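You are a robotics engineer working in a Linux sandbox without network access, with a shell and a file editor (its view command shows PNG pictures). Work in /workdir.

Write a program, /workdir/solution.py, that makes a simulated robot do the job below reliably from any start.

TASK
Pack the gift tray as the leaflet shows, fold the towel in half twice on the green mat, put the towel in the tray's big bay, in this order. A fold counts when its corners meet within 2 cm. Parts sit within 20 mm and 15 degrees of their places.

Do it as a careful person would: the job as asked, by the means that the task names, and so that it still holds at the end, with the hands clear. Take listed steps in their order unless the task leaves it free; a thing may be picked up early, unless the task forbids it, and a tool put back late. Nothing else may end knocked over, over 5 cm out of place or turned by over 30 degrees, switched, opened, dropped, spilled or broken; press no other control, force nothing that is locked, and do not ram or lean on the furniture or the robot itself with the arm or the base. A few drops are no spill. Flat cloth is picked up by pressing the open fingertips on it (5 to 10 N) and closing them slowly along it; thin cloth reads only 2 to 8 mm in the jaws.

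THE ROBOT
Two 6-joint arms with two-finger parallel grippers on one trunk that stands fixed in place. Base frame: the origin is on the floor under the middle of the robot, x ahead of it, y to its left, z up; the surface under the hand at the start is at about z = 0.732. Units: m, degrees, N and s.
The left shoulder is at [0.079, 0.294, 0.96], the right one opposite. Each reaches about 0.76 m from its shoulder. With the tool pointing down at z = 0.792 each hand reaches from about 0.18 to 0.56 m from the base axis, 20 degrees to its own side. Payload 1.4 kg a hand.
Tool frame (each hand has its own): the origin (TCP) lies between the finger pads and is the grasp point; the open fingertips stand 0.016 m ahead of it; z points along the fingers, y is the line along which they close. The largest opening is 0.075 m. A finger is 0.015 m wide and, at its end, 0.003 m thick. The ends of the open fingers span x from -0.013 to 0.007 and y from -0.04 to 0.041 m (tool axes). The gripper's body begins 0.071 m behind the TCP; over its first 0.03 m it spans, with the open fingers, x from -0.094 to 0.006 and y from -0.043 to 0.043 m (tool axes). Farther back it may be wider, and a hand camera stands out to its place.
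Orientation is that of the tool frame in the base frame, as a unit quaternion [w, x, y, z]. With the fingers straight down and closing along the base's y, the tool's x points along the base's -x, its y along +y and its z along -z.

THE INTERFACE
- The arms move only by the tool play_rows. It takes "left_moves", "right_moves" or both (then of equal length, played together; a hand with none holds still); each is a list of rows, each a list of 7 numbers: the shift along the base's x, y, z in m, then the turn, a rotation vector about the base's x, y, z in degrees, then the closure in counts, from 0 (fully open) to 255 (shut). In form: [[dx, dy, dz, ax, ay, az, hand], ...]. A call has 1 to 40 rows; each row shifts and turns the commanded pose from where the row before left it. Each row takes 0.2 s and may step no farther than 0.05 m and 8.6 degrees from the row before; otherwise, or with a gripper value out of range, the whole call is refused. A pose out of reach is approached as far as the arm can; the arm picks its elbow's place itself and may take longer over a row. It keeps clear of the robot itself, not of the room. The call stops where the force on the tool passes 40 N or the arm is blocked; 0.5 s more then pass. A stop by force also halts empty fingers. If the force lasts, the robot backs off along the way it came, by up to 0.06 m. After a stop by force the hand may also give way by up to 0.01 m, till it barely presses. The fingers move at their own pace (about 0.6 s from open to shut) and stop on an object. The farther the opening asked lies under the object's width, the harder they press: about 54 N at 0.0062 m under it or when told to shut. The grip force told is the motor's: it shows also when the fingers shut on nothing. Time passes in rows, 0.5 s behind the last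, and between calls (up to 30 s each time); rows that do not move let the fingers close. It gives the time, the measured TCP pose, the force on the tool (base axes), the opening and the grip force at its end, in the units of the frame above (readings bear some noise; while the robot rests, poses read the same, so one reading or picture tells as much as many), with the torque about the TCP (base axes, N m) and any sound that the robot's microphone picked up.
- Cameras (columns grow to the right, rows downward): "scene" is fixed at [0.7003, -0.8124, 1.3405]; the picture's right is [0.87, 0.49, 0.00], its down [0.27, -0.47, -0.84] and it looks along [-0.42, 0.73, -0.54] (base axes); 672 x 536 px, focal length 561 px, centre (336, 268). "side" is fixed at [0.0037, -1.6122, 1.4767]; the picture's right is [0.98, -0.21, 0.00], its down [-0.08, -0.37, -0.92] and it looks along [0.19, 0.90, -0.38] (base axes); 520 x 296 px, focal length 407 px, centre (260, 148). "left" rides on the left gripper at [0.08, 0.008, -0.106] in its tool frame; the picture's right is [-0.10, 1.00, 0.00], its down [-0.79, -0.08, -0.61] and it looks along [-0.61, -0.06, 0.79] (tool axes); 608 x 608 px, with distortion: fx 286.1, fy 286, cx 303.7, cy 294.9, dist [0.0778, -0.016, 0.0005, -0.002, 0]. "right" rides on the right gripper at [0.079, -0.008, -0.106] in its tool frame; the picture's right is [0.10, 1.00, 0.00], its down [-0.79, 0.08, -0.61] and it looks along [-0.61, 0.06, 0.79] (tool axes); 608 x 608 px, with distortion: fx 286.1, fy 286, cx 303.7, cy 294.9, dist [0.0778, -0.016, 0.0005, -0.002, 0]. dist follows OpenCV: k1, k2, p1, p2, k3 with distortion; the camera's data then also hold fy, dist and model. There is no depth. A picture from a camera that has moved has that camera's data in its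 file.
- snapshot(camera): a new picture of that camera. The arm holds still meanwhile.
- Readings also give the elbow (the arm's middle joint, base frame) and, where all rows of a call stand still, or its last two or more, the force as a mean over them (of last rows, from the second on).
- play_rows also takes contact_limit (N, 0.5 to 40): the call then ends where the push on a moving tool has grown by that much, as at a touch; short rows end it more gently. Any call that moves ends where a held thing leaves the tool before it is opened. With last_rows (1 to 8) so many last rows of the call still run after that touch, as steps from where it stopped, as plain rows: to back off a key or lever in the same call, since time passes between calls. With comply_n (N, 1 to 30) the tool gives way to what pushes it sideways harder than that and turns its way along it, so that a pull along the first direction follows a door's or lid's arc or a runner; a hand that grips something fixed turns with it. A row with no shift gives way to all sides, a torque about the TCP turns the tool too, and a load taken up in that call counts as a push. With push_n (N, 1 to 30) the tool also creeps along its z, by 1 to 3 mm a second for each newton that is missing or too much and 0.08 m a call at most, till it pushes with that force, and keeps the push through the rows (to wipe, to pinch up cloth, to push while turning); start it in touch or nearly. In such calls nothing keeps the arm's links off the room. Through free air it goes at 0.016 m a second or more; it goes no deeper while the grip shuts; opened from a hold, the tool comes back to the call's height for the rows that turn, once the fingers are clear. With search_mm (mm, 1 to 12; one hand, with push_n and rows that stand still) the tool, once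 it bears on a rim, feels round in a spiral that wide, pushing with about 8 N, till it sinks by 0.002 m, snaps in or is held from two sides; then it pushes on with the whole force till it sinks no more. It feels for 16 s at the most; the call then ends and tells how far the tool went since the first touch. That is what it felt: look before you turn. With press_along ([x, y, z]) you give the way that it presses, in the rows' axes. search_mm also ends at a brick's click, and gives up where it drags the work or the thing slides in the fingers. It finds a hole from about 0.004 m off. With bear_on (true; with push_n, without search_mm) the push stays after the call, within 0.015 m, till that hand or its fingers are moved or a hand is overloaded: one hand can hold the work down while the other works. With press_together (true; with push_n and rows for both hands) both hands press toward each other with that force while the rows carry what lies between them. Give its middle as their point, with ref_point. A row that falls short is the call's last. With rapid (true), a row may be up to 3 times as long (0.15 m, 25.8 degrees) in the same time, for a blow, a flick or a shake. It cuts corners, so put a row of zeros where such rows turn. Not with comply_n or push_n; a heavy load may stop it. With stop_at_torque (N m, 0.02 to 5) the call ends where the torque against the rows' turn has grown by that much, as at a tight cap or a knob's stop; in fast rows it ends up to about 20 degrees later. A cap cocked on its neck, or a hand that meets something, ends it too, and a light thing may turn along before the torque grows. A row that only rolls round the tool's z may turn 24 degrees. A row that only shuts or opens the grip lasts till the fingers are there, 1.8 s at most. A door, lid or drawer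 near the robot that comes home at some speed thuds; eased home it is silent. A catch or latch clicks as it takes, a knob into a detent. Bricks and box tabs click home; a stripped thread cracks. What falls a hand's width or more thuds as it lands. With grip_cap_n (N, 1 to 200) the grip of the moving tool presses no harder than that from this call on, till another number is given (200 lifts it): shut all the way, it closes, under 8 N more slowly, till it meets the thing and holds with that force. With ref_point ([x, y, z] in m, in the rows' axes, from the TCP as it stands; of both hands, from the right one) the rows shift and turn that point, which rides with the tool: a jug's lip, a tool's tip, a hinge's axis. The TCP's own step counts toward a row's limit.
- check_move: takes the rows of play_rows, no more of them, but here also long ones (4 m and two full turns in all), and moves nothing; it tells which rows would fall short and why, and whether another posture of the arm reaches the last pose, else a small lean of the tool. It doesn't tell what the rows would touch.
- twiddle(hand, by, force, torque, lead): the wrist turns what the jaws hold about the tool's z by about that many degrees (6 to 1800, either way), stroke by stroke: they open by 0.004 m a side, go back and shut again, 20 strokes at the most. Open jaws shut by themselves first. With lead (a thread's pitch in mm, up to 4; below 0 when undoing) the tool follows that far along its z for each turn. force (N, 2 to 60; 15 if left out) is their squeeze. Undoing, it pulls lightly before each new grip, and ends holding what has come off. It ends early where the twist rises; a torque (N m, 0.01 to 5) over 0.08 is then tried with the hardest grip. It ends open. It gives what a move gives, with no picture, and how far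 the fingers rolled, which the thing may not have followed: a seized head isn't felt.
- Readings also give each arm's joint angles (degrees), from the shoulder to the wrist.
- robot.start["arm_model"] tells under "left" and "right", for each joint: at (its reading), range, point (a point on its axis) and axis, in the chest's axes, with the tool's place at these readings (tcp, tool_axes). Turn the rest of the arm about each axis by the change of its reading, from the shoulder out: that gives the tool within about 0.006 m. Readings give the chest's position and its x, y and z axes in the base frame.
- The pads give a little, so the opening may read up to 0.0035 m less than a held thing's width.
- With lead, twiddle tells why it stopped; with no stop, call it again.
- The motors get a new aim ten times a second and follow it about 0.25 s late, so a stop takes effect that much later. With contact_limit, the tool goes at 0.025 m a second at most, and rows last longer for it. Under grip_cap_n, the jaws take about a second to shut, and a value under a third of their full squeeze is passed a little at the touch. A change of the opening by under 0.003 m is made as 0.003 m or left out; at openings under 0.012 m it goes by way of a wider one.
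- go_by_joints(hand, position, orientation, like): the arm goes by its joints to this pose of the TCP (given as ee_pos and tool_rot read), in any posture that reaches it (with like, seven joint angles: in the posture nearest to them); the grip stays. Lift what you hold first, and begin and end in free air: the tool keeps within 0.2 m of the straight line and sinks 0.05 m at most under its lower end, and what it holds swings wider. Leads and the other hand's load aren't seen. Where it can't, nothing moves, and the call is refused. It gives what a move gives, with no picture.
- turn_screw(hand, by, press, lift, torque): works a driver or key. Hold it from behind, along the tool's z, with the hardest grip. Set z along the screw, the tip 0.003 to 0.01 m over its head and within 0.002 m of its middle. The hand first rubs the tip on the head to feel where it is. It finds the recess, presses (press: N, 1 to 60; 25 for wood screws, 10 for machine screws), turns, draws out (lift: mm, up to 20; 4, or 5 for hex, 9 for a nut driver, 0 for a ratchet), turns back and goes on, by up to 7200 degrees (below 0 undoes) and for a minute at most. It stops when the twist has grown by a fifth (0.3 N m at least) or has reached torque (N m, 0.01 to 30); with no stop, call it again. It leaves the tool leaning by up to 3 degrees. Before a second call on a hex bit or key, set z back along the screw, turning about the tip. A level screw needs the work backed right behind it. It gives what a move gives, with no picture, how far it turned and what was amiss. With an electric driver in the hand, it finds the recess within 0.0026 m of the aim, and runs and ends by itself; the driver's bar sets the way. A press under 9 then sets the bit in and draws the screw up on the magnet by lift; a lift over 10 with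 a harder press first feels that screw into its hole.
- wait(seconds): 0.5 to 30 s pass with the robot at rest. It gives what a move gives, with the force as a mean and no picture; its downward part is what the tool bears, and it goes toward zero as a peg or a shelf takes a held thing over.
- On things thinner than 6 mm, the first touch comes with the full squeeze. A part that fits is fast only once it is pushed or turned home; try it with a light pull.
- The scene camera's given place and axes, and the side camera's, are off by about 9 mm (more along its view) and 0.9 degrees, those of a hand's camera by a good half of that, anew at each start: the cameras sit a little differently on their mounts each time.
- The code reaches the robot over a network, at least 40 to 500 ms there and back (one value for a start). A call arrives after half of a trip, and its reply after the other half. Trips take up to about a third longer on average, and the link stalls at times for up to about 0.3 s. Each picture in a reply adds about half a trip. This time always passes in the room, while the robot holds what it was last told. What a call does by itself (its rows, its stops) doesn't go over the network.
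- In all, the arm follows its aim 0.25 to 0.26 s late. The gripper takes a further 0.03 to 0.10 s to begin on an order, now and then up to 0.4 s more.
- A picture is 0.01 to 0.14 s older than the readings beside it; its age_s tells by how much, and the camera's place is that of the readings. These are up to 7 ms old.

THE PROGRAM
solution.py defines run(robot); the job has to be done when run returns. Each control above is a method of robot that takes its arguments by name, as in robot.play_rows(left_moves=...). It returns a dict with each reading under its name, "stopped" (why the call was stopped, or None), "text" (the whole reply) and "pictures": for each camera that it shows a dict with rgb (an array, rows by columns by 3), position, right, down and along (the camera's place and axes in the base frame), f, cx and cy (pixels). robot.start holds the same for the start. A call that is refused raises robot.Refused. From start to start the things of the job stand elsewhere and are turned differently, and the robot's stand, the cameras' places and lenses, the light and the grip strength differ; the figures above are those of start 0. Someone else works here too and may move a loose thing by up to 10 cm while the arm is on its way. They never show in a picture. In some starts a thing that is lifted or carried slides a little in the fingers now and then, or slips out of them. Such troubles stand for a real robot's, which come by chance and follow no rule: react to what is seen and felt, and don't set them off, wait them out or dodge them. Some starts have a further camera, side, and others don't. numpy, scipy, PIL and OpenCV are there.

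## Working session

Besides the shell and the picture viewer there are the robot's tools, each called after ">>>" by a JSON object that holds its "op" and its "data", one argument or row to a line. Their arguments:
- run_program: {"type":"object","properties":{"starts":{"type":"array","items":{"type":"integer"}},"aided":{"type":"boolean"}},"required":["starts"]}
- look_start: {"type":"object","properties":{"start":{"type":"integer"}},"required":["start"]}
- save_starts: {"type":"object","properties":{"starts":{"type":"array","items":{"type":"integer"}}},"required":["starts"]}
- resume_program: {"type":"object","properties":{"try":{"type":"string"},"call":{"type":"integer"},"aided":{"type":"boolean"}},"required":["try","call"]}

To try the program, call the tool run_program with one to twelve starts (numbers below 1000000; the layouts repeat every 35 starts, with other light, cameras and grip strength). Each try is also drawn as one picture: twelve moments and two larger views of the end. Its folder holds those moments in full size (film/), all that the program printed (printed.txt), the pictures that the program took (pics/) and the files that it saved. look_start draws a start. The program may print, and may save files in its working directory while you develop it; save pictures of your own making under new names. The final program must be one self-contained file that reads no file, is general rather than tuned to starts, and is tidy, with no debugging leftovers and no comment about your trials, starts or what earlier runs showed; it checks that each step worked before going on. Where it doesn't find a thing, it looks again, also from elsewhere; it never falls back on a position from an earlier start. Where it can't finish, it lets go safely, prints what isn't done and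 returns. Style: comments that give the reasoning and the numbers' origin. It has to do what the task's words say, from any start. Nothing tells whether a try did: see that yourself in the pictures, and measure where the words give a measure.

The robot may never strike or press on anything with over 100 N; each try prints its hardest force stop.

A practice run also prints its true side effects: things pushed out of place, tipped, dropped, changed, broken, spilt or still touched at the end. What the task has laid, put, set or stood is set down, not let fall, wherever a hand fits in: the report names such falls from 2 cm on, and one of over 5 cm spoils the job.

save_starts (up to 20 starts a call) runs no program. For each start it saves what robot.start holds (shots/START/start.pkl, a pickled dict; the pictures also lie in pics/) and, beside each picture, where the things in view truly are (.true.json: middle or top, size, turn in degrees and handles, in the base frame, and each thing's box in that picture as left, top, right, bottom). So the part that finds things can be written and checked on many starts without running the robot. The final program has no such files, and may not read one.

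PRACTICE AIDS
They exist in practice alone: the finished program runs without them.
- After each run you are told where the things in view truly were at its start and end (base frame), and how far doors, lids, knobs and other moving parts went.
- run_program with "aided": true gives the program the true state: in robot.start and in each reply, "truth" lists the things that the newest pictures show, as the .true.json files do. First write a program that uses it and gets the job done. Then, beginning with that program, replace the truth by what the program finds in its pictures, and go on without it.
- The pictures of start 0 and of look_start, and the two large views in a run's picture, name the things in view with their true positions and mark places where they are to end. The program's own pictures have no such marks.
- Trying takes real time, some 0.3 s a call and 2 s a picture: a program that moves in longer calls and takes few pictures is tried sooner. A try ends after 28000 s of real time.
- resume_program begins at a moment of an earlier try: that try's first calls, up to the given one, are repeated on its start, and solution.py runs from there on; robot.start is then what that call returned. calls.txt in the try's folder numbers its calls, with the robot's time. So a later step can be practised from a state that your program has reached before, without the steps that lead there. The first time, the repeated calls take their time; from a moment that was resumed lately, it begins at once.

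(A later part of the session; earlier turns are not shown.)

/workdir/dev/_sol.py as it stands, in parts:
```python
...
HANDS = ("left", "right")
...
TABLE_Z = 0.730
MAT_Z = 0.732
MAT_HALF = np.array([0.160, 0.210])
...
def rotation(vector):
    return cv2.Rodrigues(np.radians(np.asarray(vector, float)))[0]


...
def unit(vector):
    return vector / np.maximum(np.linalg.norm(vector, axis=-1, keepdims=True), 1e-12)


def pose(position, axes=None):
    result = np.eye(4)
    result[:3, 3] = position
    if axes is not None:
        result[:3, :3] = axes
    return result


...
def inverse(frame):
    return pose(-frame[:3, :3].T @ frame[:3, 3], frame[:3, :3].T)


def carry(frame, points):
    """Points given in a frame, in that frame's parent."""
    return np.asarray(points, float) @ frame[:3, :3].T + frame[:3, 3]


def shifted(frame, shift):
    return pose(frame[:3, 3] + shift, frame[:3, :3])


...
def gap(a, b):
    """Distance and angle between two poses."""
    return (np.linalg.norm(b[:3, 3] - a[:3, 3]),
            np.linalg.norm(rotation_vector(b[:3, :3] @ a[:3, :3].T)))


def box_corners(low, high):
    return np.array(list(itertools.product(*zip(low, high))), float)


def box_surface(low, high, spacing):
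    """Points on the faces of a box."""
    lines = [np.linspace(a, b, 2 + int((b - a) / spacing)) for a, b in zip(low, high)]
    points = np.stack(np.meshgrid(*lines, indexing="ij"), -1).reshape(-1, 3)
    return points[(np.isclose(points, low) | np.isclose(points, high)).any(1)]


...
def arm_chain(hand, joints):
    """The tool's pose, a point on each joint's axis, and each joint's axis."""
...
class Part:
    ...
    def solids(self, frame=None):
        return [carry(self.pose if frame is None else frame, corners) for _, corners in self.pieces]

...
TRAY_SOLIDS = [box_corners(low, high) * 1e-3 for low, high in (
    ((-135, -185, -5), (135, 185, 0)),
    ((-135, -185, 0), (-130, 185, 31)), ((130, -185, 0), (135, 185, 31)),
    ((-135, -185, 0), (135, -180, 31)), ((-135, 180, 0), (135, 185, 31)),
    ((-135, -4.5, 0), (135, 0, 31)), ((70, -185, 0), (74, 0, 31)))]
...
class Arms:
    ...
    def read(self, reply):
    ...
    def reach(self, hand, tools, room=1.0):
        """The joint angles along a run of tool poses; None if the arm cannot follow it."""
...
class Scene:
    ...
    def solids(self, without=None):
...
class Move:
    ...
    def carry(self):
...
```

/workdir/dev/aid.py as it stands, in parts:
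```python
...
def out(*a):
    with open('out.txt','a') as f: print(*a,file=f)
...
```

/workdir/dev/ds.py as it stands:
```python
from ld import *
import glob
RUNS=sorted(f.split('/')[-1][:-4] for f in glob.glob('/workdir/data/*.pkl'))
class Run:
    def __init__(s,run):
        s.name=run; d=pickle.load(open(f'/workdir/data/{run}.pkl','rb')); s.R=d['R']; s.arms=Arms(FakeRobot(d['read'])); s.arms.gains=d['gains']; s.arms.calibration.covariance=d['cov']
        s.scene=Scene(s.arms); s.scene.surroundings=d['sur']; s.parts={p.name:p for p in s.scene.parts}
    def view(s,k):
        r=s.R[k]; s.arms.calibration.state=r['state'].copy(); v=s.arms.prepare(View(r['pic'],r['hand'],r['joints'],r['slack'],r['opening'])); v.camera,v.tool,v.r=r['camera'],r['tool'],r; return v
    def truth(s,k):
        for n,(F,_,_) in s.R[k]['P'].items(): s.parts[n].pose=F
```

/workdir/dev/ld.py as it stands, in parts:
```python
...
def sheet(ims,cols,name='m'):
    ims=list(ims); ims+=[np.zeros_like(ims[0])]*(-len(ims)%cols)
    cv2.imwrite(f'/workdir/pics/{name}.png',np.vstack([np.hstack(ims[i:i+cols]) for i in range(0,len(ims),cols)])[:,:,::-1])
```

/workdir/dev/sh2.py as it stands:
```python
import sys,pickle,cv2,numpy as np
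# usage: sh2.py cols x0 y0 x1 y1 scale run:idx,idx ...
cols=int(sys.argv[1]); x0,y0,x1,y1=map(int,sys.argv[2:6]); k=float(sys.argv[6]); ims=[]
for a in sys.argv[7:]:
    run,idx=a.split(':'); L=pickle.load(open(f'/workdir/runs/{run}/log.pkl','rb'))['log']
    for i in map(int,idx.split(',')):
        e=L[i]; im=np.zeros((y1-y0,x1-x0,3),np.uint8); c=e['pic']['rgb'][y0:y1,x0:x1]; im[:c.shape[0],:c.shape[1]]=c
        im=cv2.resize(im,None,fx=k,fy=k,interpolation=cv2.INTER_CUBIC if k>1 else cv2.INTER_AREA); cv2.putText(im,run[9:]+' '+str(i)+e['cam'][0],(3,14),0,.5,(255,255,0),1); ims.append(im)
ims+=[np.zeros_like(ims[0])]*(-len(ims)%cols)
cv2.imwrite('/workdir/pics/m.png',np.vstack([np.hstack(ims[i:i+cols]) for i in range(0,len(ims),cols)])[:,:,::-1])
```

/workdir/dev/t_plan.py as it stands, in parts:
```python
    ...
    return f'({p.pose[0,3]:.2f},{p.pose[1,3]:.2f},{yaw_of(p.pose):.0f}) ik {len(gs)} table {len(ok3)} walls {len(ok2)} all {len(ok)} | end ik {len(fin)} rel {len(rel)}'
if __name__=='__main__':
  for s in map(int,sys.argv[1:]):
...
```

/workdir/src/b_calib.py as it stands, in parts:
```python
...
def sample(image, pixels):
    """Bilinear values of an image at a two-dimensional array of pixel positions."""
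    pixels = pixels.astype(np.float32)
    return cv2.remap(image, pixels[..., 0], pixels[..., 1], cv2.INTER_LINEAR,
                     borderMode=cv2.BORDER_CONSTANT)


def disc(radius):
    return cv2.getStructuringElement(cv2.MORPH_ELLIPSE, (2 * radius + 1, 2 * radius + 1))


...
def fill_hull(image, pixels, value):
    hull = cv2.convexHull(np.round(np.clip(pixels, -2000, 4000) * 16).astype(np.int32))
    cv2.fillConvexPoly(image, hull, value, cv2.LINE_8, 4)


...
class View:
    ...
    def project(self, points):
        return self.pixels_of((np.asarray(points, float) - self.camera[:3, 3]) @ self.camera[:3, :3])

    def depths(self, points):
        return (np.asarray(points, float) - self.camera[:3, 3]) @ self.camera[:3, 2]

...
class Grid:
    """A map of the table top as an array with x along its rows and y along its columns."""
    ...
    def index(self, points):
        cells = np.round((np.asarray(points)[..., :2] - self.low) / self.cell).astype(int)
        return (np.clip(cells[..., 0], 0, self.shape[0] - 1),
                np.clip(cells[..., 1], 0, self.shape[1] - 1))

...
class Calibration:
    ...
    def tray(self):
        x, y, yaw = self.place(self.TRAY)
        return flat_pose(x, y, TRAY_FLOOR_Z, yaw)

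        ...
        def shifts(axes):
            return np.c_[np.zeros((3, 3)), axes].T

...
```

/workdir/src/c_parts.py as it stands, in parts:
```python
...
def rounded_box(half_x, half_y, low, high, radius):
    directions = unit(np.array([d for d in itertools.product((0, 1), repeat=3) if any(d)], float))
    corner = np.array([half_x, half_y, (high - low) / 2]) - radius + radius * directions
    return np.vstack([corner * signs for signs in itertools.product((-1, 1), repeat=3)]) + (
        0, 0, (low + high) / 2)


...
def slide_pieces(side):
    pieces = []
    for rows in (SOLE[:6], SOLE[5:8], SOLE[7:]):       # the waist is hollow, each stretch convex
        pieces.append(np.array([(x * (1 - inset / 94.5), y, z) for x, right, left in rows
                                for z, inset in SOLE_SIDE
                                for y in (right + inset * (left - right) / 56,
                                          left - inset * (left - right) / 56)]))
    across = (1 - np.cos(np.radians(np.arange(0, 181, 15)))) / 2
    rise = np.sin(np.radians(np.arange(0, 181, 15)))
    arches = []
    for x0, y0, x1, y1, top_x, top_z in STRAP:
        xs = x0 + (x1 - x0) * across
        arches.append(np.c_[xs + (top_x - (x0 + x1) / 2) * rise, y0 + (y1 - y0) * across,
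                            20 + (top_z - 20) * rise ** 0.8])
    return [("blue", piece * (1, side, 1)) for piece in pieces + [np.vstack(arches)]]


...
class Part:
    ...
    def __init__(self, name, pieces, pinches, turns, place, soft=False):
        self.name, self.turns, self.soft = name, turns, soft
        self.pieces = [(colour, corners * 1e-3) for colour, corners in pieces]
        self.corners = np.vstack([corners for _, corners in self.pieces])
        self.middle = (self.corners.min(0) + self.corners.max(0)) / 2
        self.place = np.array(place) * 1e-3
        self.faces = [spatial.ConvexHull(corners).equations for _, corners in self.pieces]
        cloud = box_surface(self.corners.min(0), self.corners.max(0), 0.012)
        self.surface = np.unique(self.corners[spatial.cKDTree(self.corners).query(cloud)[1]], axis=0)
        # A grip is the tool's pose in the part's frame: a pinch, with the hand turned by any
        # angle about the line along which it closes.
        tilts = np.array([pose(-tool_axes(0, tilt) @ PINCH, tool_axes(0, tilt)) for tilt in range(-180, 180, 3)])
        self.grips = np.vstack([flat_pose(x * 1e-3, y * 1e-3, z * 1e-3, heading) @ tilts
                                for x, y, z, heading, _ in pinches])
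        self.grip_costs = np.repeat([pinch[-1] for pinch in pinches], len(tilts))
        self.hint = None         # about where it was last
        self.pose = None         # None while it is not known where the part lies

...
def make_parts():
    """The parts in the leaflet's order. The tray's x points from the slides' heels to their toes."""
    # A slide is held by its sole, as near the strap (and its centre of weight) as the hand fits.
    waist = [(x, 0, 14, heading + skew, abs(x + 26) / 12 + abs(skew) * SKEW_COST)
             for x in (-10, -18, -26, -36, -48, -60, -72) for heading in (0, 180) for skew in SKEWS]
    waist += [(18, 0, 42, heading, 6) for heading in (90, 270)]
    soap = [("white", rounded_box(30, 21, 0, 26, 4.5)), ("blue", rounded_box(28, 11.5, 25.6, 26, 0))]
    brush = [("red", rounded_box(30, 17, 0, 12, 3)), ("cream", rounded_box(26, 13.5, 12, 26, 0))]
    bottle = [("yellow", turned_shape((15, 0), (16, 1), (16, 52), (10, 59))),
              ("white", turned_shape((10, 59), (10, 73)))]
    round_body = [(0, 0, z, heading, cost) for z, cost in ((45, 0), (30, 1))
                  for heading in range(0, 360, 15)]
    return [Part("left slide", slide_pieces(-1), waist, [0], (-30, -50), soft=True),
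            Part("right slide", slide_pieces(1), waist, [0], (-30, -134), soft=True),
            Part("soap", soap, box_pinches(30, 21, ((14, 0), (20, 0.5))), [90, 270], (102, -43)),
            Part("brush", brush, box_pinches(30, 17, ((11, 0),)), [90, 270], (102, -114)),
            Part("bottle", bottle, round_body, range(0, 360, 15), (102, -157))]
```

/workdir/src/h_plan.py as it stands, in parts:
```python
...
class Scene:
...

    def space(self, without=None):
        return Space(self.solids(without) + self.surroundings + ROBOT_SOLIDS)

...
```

```bash
cd /workdir/dev; cat > t_col2.py <<'E'
from ds import *
S=collections.defaultdict(list); rng=np.random.default_rng(0)
for run in RUNS:
    if not run.startswith('020'): continue
    D=Run(run)
    for k,r in enumerate(D.R):
        if k%2 and k>15: continue
        v=D.view(k); D.truth(k); c=D.arms.calibration
        lab=np.zeros((608,608),np.uint8); names=['none']
        def put(name,pts):
            if v.depths(pts).min()<.01:
                cloud=np.vstack([np.linspace(a,b,12) for a in pts[:8] for b in pts[:8]]); pts=np.vstack([pts,cloud]); pts=pts[v.depths(pts)>.03]
                if len(pts)<3: return
            if name not in names: names.append(name)
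            fill_hull(lab,v.project(pts),names.index(name))
        put('table',carry(c.mat,box_corners((-.18,.23,0),(.4,.47,0)))); put('towel',carry(c.mat,box_corners((-.11,-.17,0),(.11,.17,0.003))))
        put('wood',carry(c.tray,box_corners((-.12,-.17,0),(.12,.17,0.0))))
        for s in D.scene.surroundings[:1]: put('x',s)
        for p in sorted(D.scene.parts,key=lambda p:-np.linalg.norm(p.pose[:3,3]-v.camera[:3,3]) if p.pose is not None else 0):
            if p.pose is None: continue
            held=r['kind']=='held' and r['part']==p.name
            for (col,_),s in zip(p.pieces,p.solids()): put('x' if held or (p.pose[1,3]<c.tray[1,3]+.2 and not p.soft) else p.name.split()[-1]+' '+col,s)
        mb=np.median(v.brightness[v.green&v.clear]) if (v.green&v.clear).sum()>500 else np.nan
        for j,n in enumerate(names):
            m=cv2.erode(((lab==j)&v.clear).astype(np.uint8),disc(3))>0
            if n in('none','x') or m.sum()<100: continue
            idx=rng.choice(m.sum(),60); sh=v.shares[m][idx]; S[n].append(np.c_[sh[:,0]-sh[:,1],sh[:,1]-sh[:,2],v.brightness[m][idx],np.full(60,mb)])
S={k:np.vstack(x) for k,x in S.items()}; pickle.dump(S,open('../data/_col.bin','wb'))
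ims=[]
for n,x in S.items():
    for (i,j,lo,hi) in((0,1,(-.2,-.2),(.6,.5)),):
        H=np.histogram2d(x[:,j],x[:,i],bins=(175,200),range=((lo[1],hi[1]),(lo[0],hi[0])))[0][::-1]; im=cv2.applyColorMap((np.log1p(H)/np.log1p(H.max())*255).astype(np.uint8),cv2.COLORMAP_INFERNO)[...,::-1]; im=cv2.resize(im,None,fx=2,fy=2,interpolation=0)
        for a in np.arange(-.2,.6,.1): im[:,min(int((a+.2)*500),399)]//=2; im[:,min(int((a+.2)*500),399)]+=40; im[max(0,min(int((.5-a)*500),349))]|=40
        cv2.putText(im,n,(150,20),0,.6,(255,255,255),1); ims.append(im)
    print(n,len(x),np.percentile(x[:,0],[5,25,50,75,95]).round(3),np.percentile(x[:,1],[5,25,50,75,95]).round(3),np.percentile(x[:,2],[2,25,50,75,98]).round())
sheet(ims,4)
E
python3 t_col2.py
```

```text
table 13440 [0.042 0.072 0.107 0.135 0.165] [-0.007  0.004  0.009  0.013  0.022] [112. 177. 203. 251. 342.]
towel 17820 [-0.079 -0.073 -0.064 -0.041  0.003] [-0.076 -0.068 -0.062 -0.041  0.01 ] [287. 439. 482. 535. 702.]
soap white 5580 [-0.005  0.011  0.016  0.021  0.035] [0.012 0.028 0.033 0.036 0.042] [148. 306. 400. 491. 699.]
soap blue 4320 [-0.093 -0.082 -0.063 -0.042 -0.009] [-0.085 -0.075 -0.057 -0.034 -0.001] [286. 438. 482. 533. 645.]
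bottle yellow 7560 [0.055 0.081 0.093 0.104 0.121] [0.226 0.289 0.314 0.329 0.347] [147. 234. 295. 356. 520.]
bottle white 3960 [-0.005  0.004  0.008  0.012  0.022] [0.008 0.019 0.024 0.028 0.034] [279. 449. 563. 654. 756.]
brush red 3660 [0.16  0.367 0.437 0.473 0.508] [-0.043 -0.013 -0.008 -0.002  0.007] [ 72. 135. 162. 200. 303.]
brush cream 5580 [0.017 0.026 0.04  0.096 0.299] [0.016 0.047 0.055 0.061 0.073] [106. 223. 308. 398. 595.]
wood 13620 [0.051 0.073 0.082 0.092 0.122] [0.096 0.112 0.121 0.13  0.152] [126. 190. 344. 487. 633.]
slide blue 12420 [-0.102 -0.094 -0.088 -0.077  0.143] [-0.114 -0.098 -0.088 -0.076  0.157] [102. 251. 339. 420. 580.]
```

View /workdir/pics/m.png

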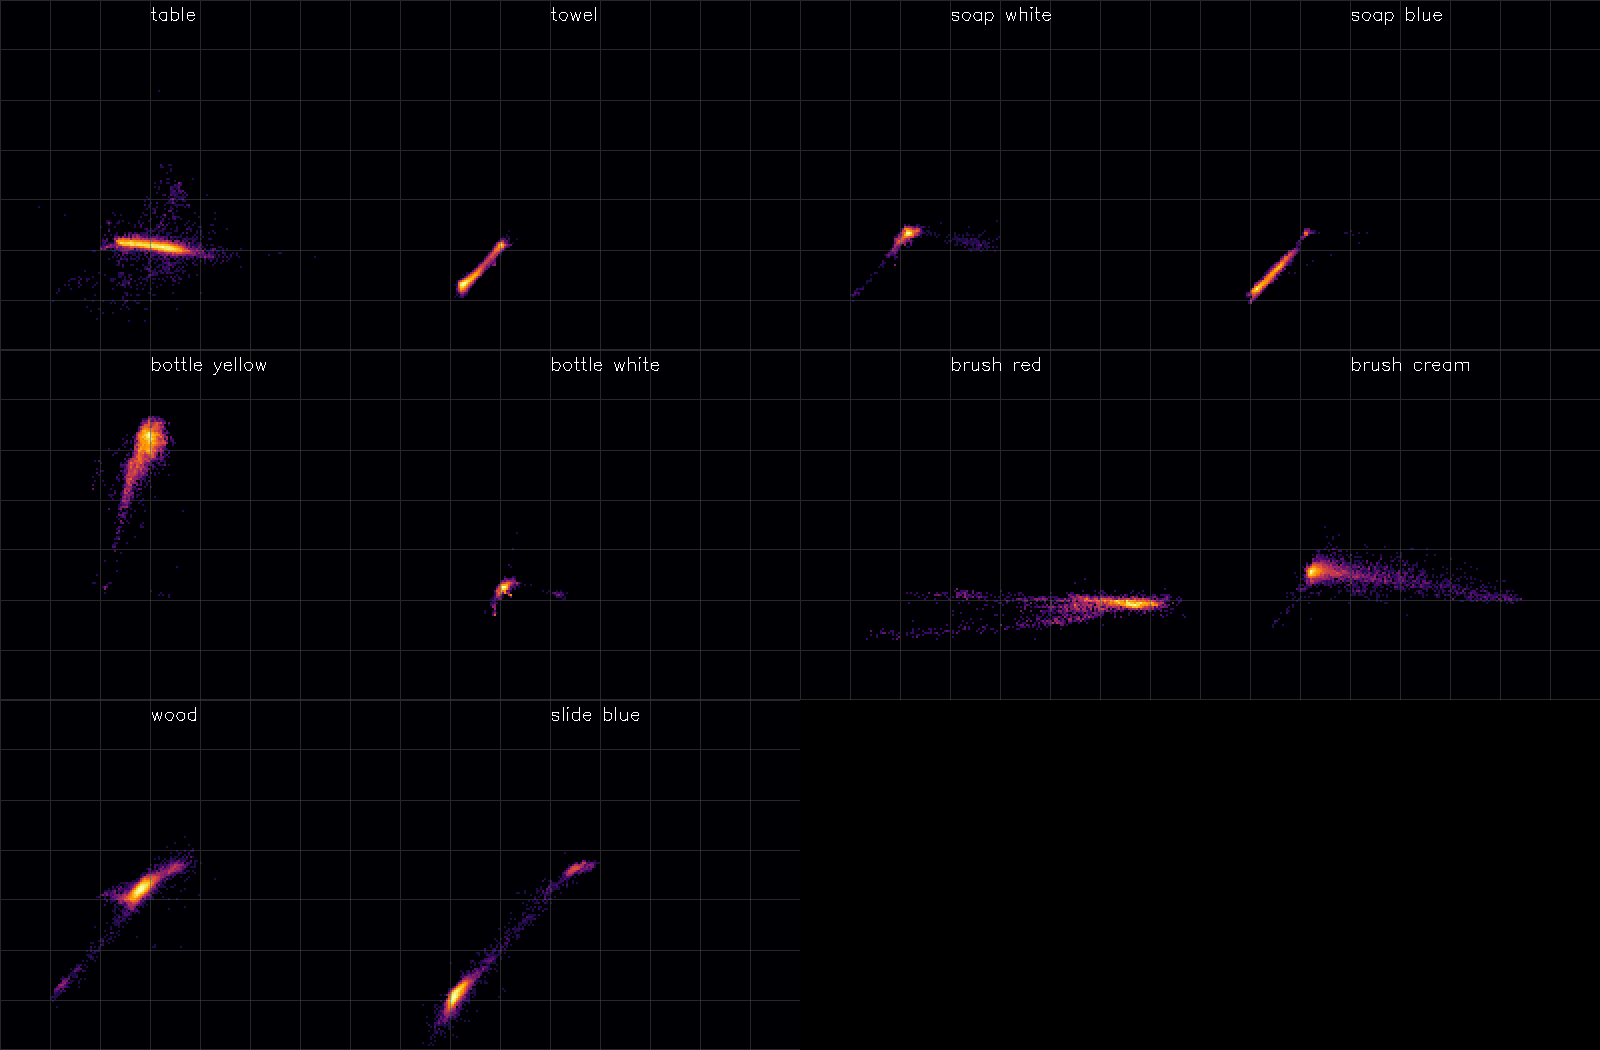

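```bash
cd /workdir; rm data/_col.bin; cat > src/g_sight.py <<'E'


# ---------------------------------------------------------------------------------------------
# Finding the parts in pictures
# ---------------------------------------------------------------------------------------------

# Each material's colour after white balance, as (red - green, green - blue) in shares of the
# brightness: a line from its purest to its most washed-out look, and how far off it may be.
COLOURS = {"table": ((0.19, -0.005), (0.015, 0.012), 0), "mat": ((-0.13, 0.09), (-0.06, 0.045), 0),
           "cloth": ((-0.072, -0.067), (0.002, 0.009), 0), "wood": ((0.17, 0.17), (0.06, 0.10), 0),
           "grey": ((0.0, 0.005), (0.02, 0.035), 0),
           "foam": ((-0.12, -0.13), (-0.088, -0.086), 0.09),
           "soap": ((0.018, 0.038), (0.012, 0.026), 0.04), "label": ((-0.09, -0.083), (-0.03, -0.025), 0.06),
           "red": ((0.55, -0.01), (0.33, -0.015), 0.12), "bristles": ((0.45, 0.0), (0.025, 0.057), 0.04),
           "yellow": ((0.10, 0.35), (0.075, 0.24), 0.09), "cap": ((0.012, 0.032), (0.005, 0.018), 0.04)}
COLOUR_STEP = 0.015      # a colour nearer to one material by this much counts fully for it


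def colour_distance(hues, name):
    a, b = np.array(COLOURS[name][:2], np.float32)
    along = np.clip((hues - a) @ (b - a) / ((b - a) @ (b - a)), 0, 1)
    return np.linalg.norm(hues - a - along[..., None] * (b - a), axis=-1)


class Solid:
    """A convex body that shows some of the materials."""

    def __init__(self, points, *materials):
        self.points, self.materials = points, materials

    def may_hide(self, eye, points):
        """It cannot if one of its faces has the eye and all the points on its outer side."""
        faces = spatial.ConvexHull(self.points).equations
        return not ((np.vstack([eye, points]) @ faces[:, :3].T + faces[:, 3]) > -0.002).all(0).any()


class Screen:
    """A view cast onto a plane through the scene: there, straight edges are straight again."""

    def __init__(self, view, frame, half, cell):
        self.grid = Grid(-np.ones(2) * half, np.ones(2) * half + cell / 2, cell)
        self.camera, self.to_plane = view.camera[:3, 3], inverse(frame)
        self.eye = carry(self.to_plane, self.camera)
        pixels = view.project(self.grid.points @ frame[:3, :2].T + frame[:3, 3])
        self.hues = -np.diff(sample(view.shares, pixels), axis=-1)
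        self.clear = sample(view.clear.astype(np.float32), pixels) > 0.9

    def blank(self):
        return np.zeros(self.grid.shape, np.uint8)

    def paint(self, image, points, value):
        local = carry(self.to_plane, points) - self.eye
        local = local[local[:, 2] < -0.01]
        if len(local) > 2:
            flat = self.eye[:2] - local[:, :2] * self.eye[2] / local[:, 2:]
            fill_hull(image, (flat - self.grid.low)[:, ::-1] / self.grid.cell, value)

    def weigh(self, part, solids, frame=None):
        """Per colour of the part, how far each cell speaks for it (+1) or for its background (-1).

        The solids are listed from back to front. Cells where one may hide the part count nothing.
        """
        behind, hidden = self.blank(), self.blank()
        for k, solid in enumerate(solids):
            hides = frame is not None and solid.may_hide(self.camera, carry(frame, part.surface))
            self.paint(hidden if hides else behind, solid.points, k + 1)
        kinds = [("grey",)] + [solid.materials for solid in solids]
        background = np.ones(self.grid.shape, np.float32)
        for name in {name for k in np.unique(behind) for name in kinds[k]}:
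            cells = np.array([name in kind for kind in kinds])[behind]
            background[cells] = np.minimum(background[cells], colour_distance(self.hues[cells], name))
        self.clear &= hidden == 0
        self.evidence = [self.clear * np.clip(
            (np.minimum(background, COLOURS[name][2]) - colour_distance(self.hues, name)) / COLOUR_STEP, -1, 1)
            for name in part.colours]
        return self

    def masks(self, part, frame):
        """The cells that each colour of the part would cover."""
        labels = self.blank()
        pieces = sorted(zip(part.solids(frame), part.pieces),
                        key=lambda piece: -np.linalg.norm(piece[0].mean(0) - self.camera))
        for corners, (colour, _) in pieces:
            self.paint(labels, corners, part.colours.index(colour) + 1)
        return [labels == k + 1 for k in range(len(part.colours))]

    def score(self, part, frame):
        """The evidence under the part's silhouette, as an area."""
        return sum(evidence[mask].sum() for evidence, mask in
                   zip(self.evidence, self.masks(part, frame))) * self.grid.cell ** 2

    def areas(self, part, frame):
        """The area of the part's silhouette that is in sight, and its whole area."""
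        covered = np.any(self.masks(part, frame), axis=0)
        return np.array([(covered & self.clear).sum(), covered.sum()]) * self.grid.cell ** 2


def facing_screen(view, part, frame, solids):
    middle = carry(frame, part.middle)
    towards = unit(view.camera[:3, 3] - middle)
    across = unit(np.cross(view.camera[:3, 1], towards))
    return Screen(view, pose(middle, np.c_[across, np.cross(towards, across), towards]),
                  1.2 * part.radius + 0.02, part.radius / 90).weigh(part, solids, frame)


def polish(part, frame, screens, axes, spreads):
    """The pose with the most evidence near this one, found by ever smaller steps.

    `spreads` tell how far the part may plausibly have shifted along (m) and turned about (degrees)
    each of the axes, which pass through its middle; 0 where it cannot have. Returns the pose and
    its score.
    """
    middle = carry(frame, part.middle)
    spreads = np.array(spreads, float)
    free = np.flatnonzero(spreads)
    units = np.r_[np.ones(3), np.ones(3) * math.degrees(1 / part.radius)]

    def moved(change):
        turn = rotation(axes @ change[3:])
        return pose(middle + axes @ change[:3] - turn @ middle, turn) @ frame

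    @functools.lru_cache(maxsize=None)
    def merit(change):
        # Straying by a spread costs as much as missing a strip of 0.5 mm along the part.
        strain = np.sum((np.array(change)[free] / spreads[free]) ** 2) * 0.001 * part.radius
        return sum(screen.score(part, moved(np.array(change))) for screen in screens) - strain

    singles = [sign * np.eye(6)[k] * units for k in free for sign in (1, -1)]
    pairs = [a + b for a, b in itertools.combinations(singles, 2) if not a @ b]
    best = np.zeros(6)
    for size in (0.004, 0.002, 0.001, 0.0005):
        for _ in range(12):
            before = best
            for steps in (singles, pairs):
                for step in steps if best is before else []:
                    best = max(best, np.round(best + size * step, 6), key=lambda change: merit(tuple(change)))
            if best is before:
                break
    return moved(best), merit(tuple(best))


def sweep(part, views, frames, reach, solids):
    """For poses that share their middle's x and y: each shifted to its best place within reach.

    On a level screen a shift of the part just shifts its silhouette, so one correlation tries all
    shifts. Returns the poses with their scores, the best first.
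    """
    cell = max(part.radius / 25, reach / 50)
    steps = int(reach / cell)
    level = pose(carry(frames[0], part.middle))
    half = (int((part.radius + 0.04) / cell) + steps) * cell
    screens = [Screen(view, level, half, cell).weigh(part, solids) for view in views]
    results = []
    for frame in frames:
        scores = sum(cv2.matchTemplate(evidence, mask[steps:-steps, steps:-steps].astype(np.float32), cv2.TM_CCORR)
                     * screen.eye[2] / np.linalg.norm(screen.eye)      # a slanted view is drawn out
                     for screen in screens for evidence, mask in zip(screen.evidence, screen.masks(part, frame)))
        best = np.unravel_index(scores.argmax(), scores.shape)
        results.append((shifted(frame, np.r_[(np.array(best) - steps) * cell, 0]), scores[best] * cell ** 2))
    return sorted(results, key=lambda result: -result[1])
E
python3 - <<'E'
s=open('/workdir/src/b_calib.py').read()
s=s.replace("np.clip(pixels, -2000, 4000)","np.clip(pixels, -3e4, 3e4)")
open('/workdir/src/b_calib.py','w').write(s)
s=open('/workdir/src/c_parts.py').read()
s=s.replace('[("blue", piece','[("foam", piece').replace('[("white", rounded_box(30, 21','[("soap", rounded_box(30, 21').replace('("blue", rounded_box(28','("label", rounded_box(28').replace('"cream"','"bristles"').replace('("white", turned','("cap", turned')
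s=s.replace('''        self.place = np.array''','''        self.radius = np.linalg.norm(self.corners - self.middle, axis=1).max()
        self.colours = list(dict.fromkeys(colour for colour, _ in pieces))
        self.place = np.array''')
open('/workdir/src/c_parts.py','w').write(s)
s=open('/workdir/src/h_plan.py').read()
s=s.replace('''    def space(self''','''    def backdrop(self, without=None):
        """What the cameras see around a part, from back to front."""
        calibration = self.arms.calibration
        solids = [Solid(carry(calibration.mat, TABLE_CLOUD), "table")]
        solids += [Solid(carry(calibration.mat, MAT_CLOUD), "mat", "cloth")]
        solids += [Solid(carry(calibration.tray, cloud), "wood") for cloud in TRAY_CLOUDS]
        for part in self.parts:
            if part is not without and part.pose is not None:
                solids += [Solid(corners, colour) for corners, (colour, _) in zip(part.solids(), part.pieces)]
        return solids

    def space(self''')
open('/workdir/src/h_plan.py','w').write(s)
s=open('/workdir/src/g_sight.py').read()
s=s.replace('''

def colour_distance''','''
# Large things are drawn from many points, as some of these may lie behind the camera.
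TABLE_CLOUD = box_surface((-0.2, -0.8, -0.02), (0.49, 0.493, TABLE_Z - MAT_Z), 0.03)
MAT_CLOUD = box_surface((*-MAT_HALF, -0.002), (*MAT_HALF, 0.001), 0.02)
TRAY_CLOUDS = [box_surface(corners.min(0), corners.max(0), 0.02) for corners in TRAY_SOLIDS]


def colour_distance''',1)
open('/workdir/src/g_sight.py','w').write(s)
E
cd dev; cat > t_ev.py <<'E'
from ds import *
import sys
def show(sc,part,F,size=260,extra=None):
    lab=sum((k+1)*m.astype(np.uint8) for k,m in enumerate(sc.masks(part,F))); ims=[]
    E=np.max(sc.evidence,axis=0); im=np.dstack([128-100*E,128+100*E,128+0*E]).astype(np.uint8); im[~sc.clear]=30
    im=cv2.resize(im,(size,size),interpolation=cv2.INTER_AREA)
    for G,col in((F,(0,0,255)),(extra,(255,255,255))):
      if G is not None:
        for m in sc.masks(part,G):
            for c in cv2.findContours(cv2.resize(m.astype(np.uint8),(size,size),interpolation=cv2.INTER_LINEAR),cv2.RETR_LIST,cv2.CHAIN_APPROX_NONE)[0]: cv2.polylines(im,[c],True,col,1)
    return np.ascontiguousarray(im.transpose(1,0,2))
if __name__=='__main__':
    ims=[]
    for a in sys.argv[1:]:
        run,idx=a.split(':'); D=Run(run)
        for k in map(int,idx.split(',')):
            v=D.view(k); D.truth(k); p=D.parts[v.r['part']]; sc=facing_screen(v,p,p.pose,D.scene.backdrop(p)); im=show(sc,p,p.pose)
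            cv2.putText(im,'%d %.2f'%(k,sc.score(p,p.pose)/sc.areas(p,p.pose)[0]),(3,14),0,.5,(255,255,0),1); ims.append(im)
    sheet(ims,6)
E
python3 t_ev.py 020_start7:15,16,20,21,22,26,27,32,33,38,39,44,45,48,50,51,56,57,62,63,68,69,77,78
```

```text
(no output)
```

View /workdir/pics/m.png

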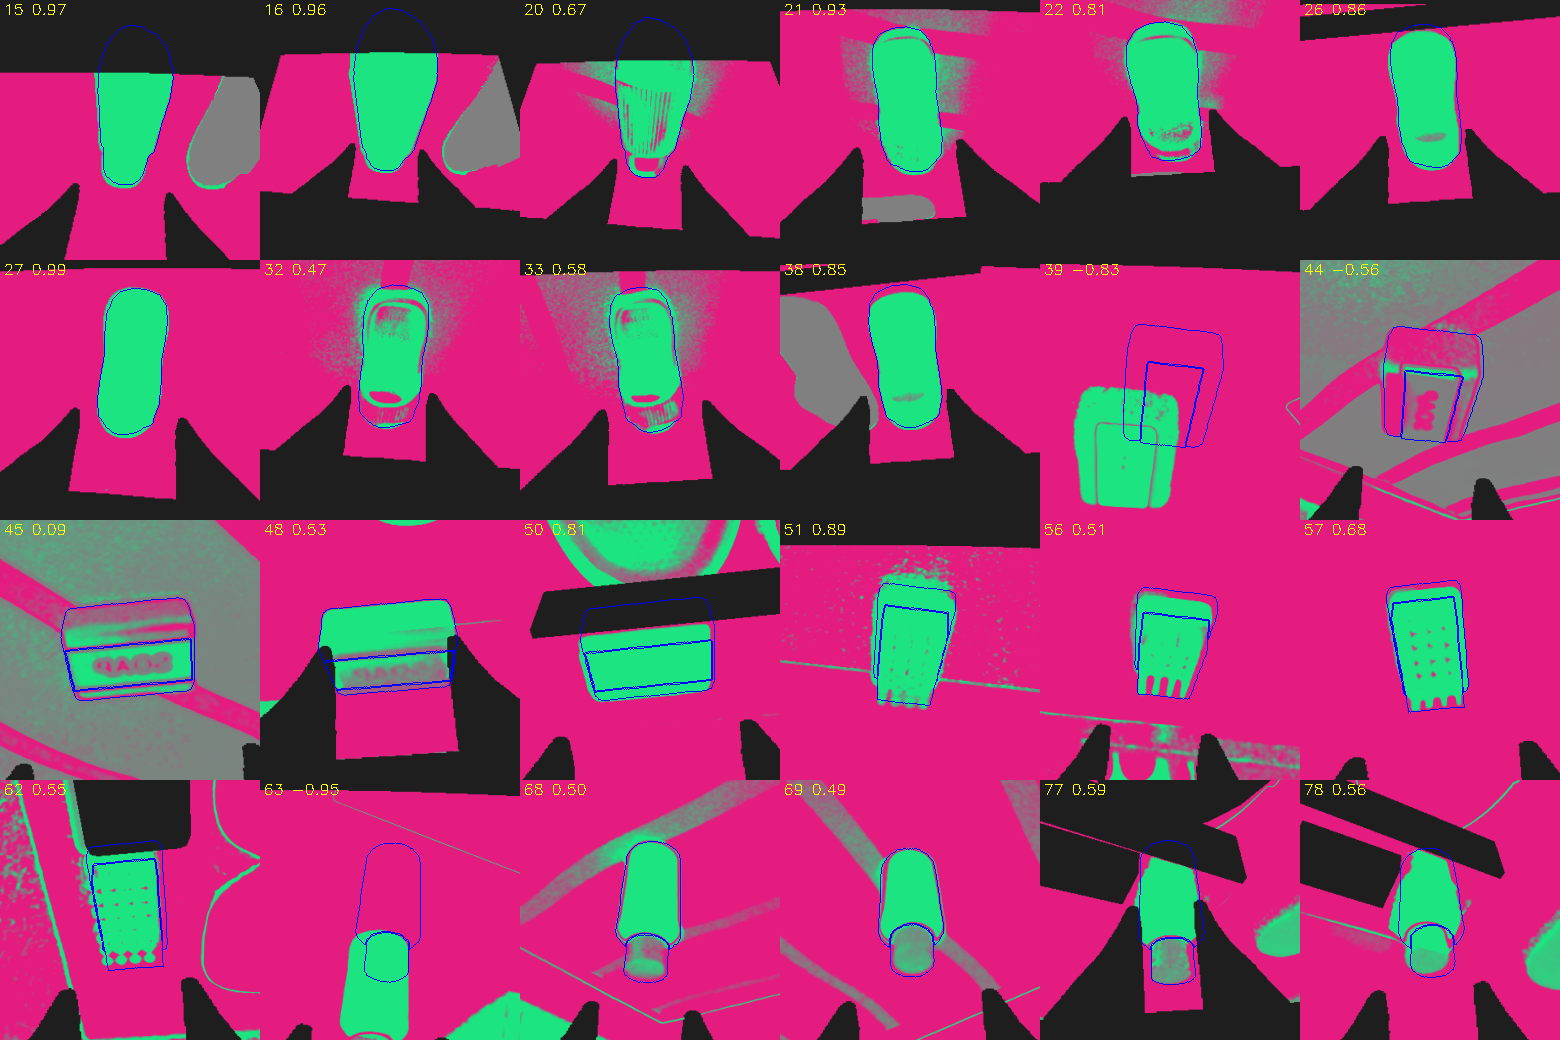

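```bash
cd /workdir/dev; python3 - <<'E'
from ds import *
for run in RUNS:
    D=Run(run); out=[]
    for r in D.R:
        u,_,v=np.linalg.svd(np.array([r['pic'][k] for k in('right','down','along')]).T); C=pose(r['pic']['position'],u@v)
        M=inverse(arm_chain(r['hand'],r['joints'])[0])@C
        out.append((r['hand'],M,r['i'],r['joints']))
    for h in HANDS:
        Ms=[m for hh,m,i,j in out if hh==h]; ref=Ms[np.argmin([sum(gap(a,b)[0] for b in Ms) for a in Ms])]
        bad=[(i,round(gap(m,ref)[0]*1e3,1),round(gap(m,ref)[1],1)) for hh,m,i,j in out if hh==h and gap(m,ref)[0]>.0015]
        if bad: print(run,h,[tuple(map(float,b)) for b in bad])
E
grep -B3 -A2 -E "idx (39|63) " ../runs/020_start7/out.txt | cut -c1-200; python3 sh2.py 4 0 0 608 480 0.6 020_start7:39,40,63,64
```

```text
017_start12 right [(14.0, 1.6, 0.3)]
017_start21 left [(20.0, 1.6, 0.3)]
017_start21 right [(9.0, 2.0, 0.2), (10.0, 1.6, 0.1), (28.0, 1.9, 0.3), (30.0, 1.9, 0.2)]
018_start0 right [(9.0, 1.5, 0.1), (10.0, 1.7, 0.2), (69.0, 1.6, 0.1), (72.0, 1.5, 0.1), (73.0, 1.7, 0.1), (74.0, 1.6, 0.0)]
018_start10 right [(9.0, 1.7, 0.3), (10.0, 1.6, 0.2), (14.0, 1.8, 0.1), (71.0, 1.7, 0.2), (72.0, 2.1, 0.2), (73.0, 1.8, 0.1)]
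018_start18 right [(14.0, 1.6, 0.2)]
018_start24 left [(3.0, 1.6, 0.2)]
020_start1 right [(9.0, 1.5, 0.1)]
020_start11 right [(9.0, 1.8, 0.2), (10.0, 1.6, 0.3), (11.0, 1.6, 0.1), (14.0, 2.0, 0.2), (21.0, 1.6, 0.2), (22.0, 1.7, 0.2), (23.0, 2.0, 0.2), (45.0, 1.8, 0.1), (46.0, 2.0, 0.1), (47.0, 1.8, 0.1), (59.0, 1.6, 0.1), (60.0, 2.3, 0.2), (61.0, 1.8, 0.2), (62.0, 2.7, 0.2)]
020_start2 right [(9.0, 1.6, 0.1), (35.0, 1.6, 0.1)]
020_start4 left [(39.0, 7.7, 0.1)]
020_start4 right [(9.0, 1.6, 0.2), (11.0, 1.6, 0.1), (22.0, 1.5, 0.1), (62.0, 2.3, 0.1), (63.0, 1.7, 0.2)]
020_start5 left [(54.0, 1.6, 0.2)]
020_start5 right [(9.0, 1.8, 0.1), (10.0, 1.6, 0.1), (11.0, 1.8, 0.1), (21.0, 2.2, 0.1), (22.0, 2.0, 0.0), (23.0, 1.5, 0.1), (60.0, 2.2, 0.4), (62.0, 1.6, 0.2), (63.0, 2.0, 0.1), (64.0, 2.2, 0.1), (71.0, 1.9, 0.2)]
020_start7 left [(63.0, 2.5, 0.4)]
020_start7 right [(10.0, 1.8, 0.2), (14.0, 1.6, 0.2), (21.0, 1.5, 0.1), (60.0, 1.9, 0.2), (61.0, 1.9, 0.2), (62.0, 2.0, 0.2)]
020_start8 right [(21.0, 1.5, 0.1), (45.0, 1.5, 0.1), (60.0, 2.1, 0.2), (61.0, 1.7, 0.2), (62.0, 1.8, 0.2)]
020_start9 left [(57.0, 13.3, 2.4), (59.0, 4.8, 0.9), (61.0, 2.2, 0.5), (73.0, 2.5, 0.7)]
020_start9 right [(9.0, 1.5, 0.1), (29.0, 1.5, 0.1), (72.0, 3.3, 0.5), (83.0, 2.2, 0.1), (84.0, 2.2, 0.1), (85.0, 2.0, 0.1)]
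PLAN soap left c12.2 tilt36 pin [ 0. -0. 14.] hd180 w42 o62 goal [ 0.437 -0.014  0.736] 140 1.3s
#130 t202.2 (294+2.7) 9  r [0.2814, -0.4228, 0.971] [-29   0 106  68  90  -4] F [2.1, -1.0, 1.6] w 0.075 0.0  
#131 t205.4 (296+2.5) 13  l [0.6714, 0.2335, 0.8466] [  2  70  29  49  66 -37] F [-14.2, -0.5, -0.5] w 0.0619 0.1  
#132 snap left idx 39 (1.3)
RECHECK soap [-0.3 -0.2  0. ] -0.0 {'centre': [0.673, 0.227, 0.743], 'size': [0.06, 0.042, 0.026], 'yaw': 135.0, 'tilt': 0, 'foot_top_z': [0.73, 0.756]}
#133 t207.8 (300+1.7) 8  l [0.6692, 0.2305, 0.79] [  2  72  38  40  66 -38] F [0.5, 0.4, 0.4] w 0.0619 0.1  
--
PLAN bottle left c7.4 tilt36 pin [ 0.  0. 45.] hd-90 w31 o51 goal [ 0.437 -0.014  0.736] 45 0.3s
#238 t367.4 (502+2.6) 12  r [0.2818, -0.4198, 0.9702] [-28   1 105  69  90  -3] F [3.1, -1.1, 1.0] w 0.075 0.2  
#239 t371.0 (505+3.7) 14  l [0.6815, 0.1449, 0.857] [14 72 25 43 87 -2] F [-13.0, 3.4, 0.4] w 0.0518 0.1  
#240 snap left idx 63 (1.1)
RECHECK bottle [ 0.4 -0.4  0. ] 0.0 {'centre': [0.683, 0.145, 0.766], 'size': [0.032, 0.032, 0.073], 'yaw': 74.0, 'tilt': 0, 'foot_top_z': [0.73, 0.803]}
#241 t373.0 (510+2.1) 6  l [0.6756, 0.1431, 0.8155] [14 72 34 37 87 -3] F [8.2, -1.6, 0.8] w 0.0518 0.0  
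```

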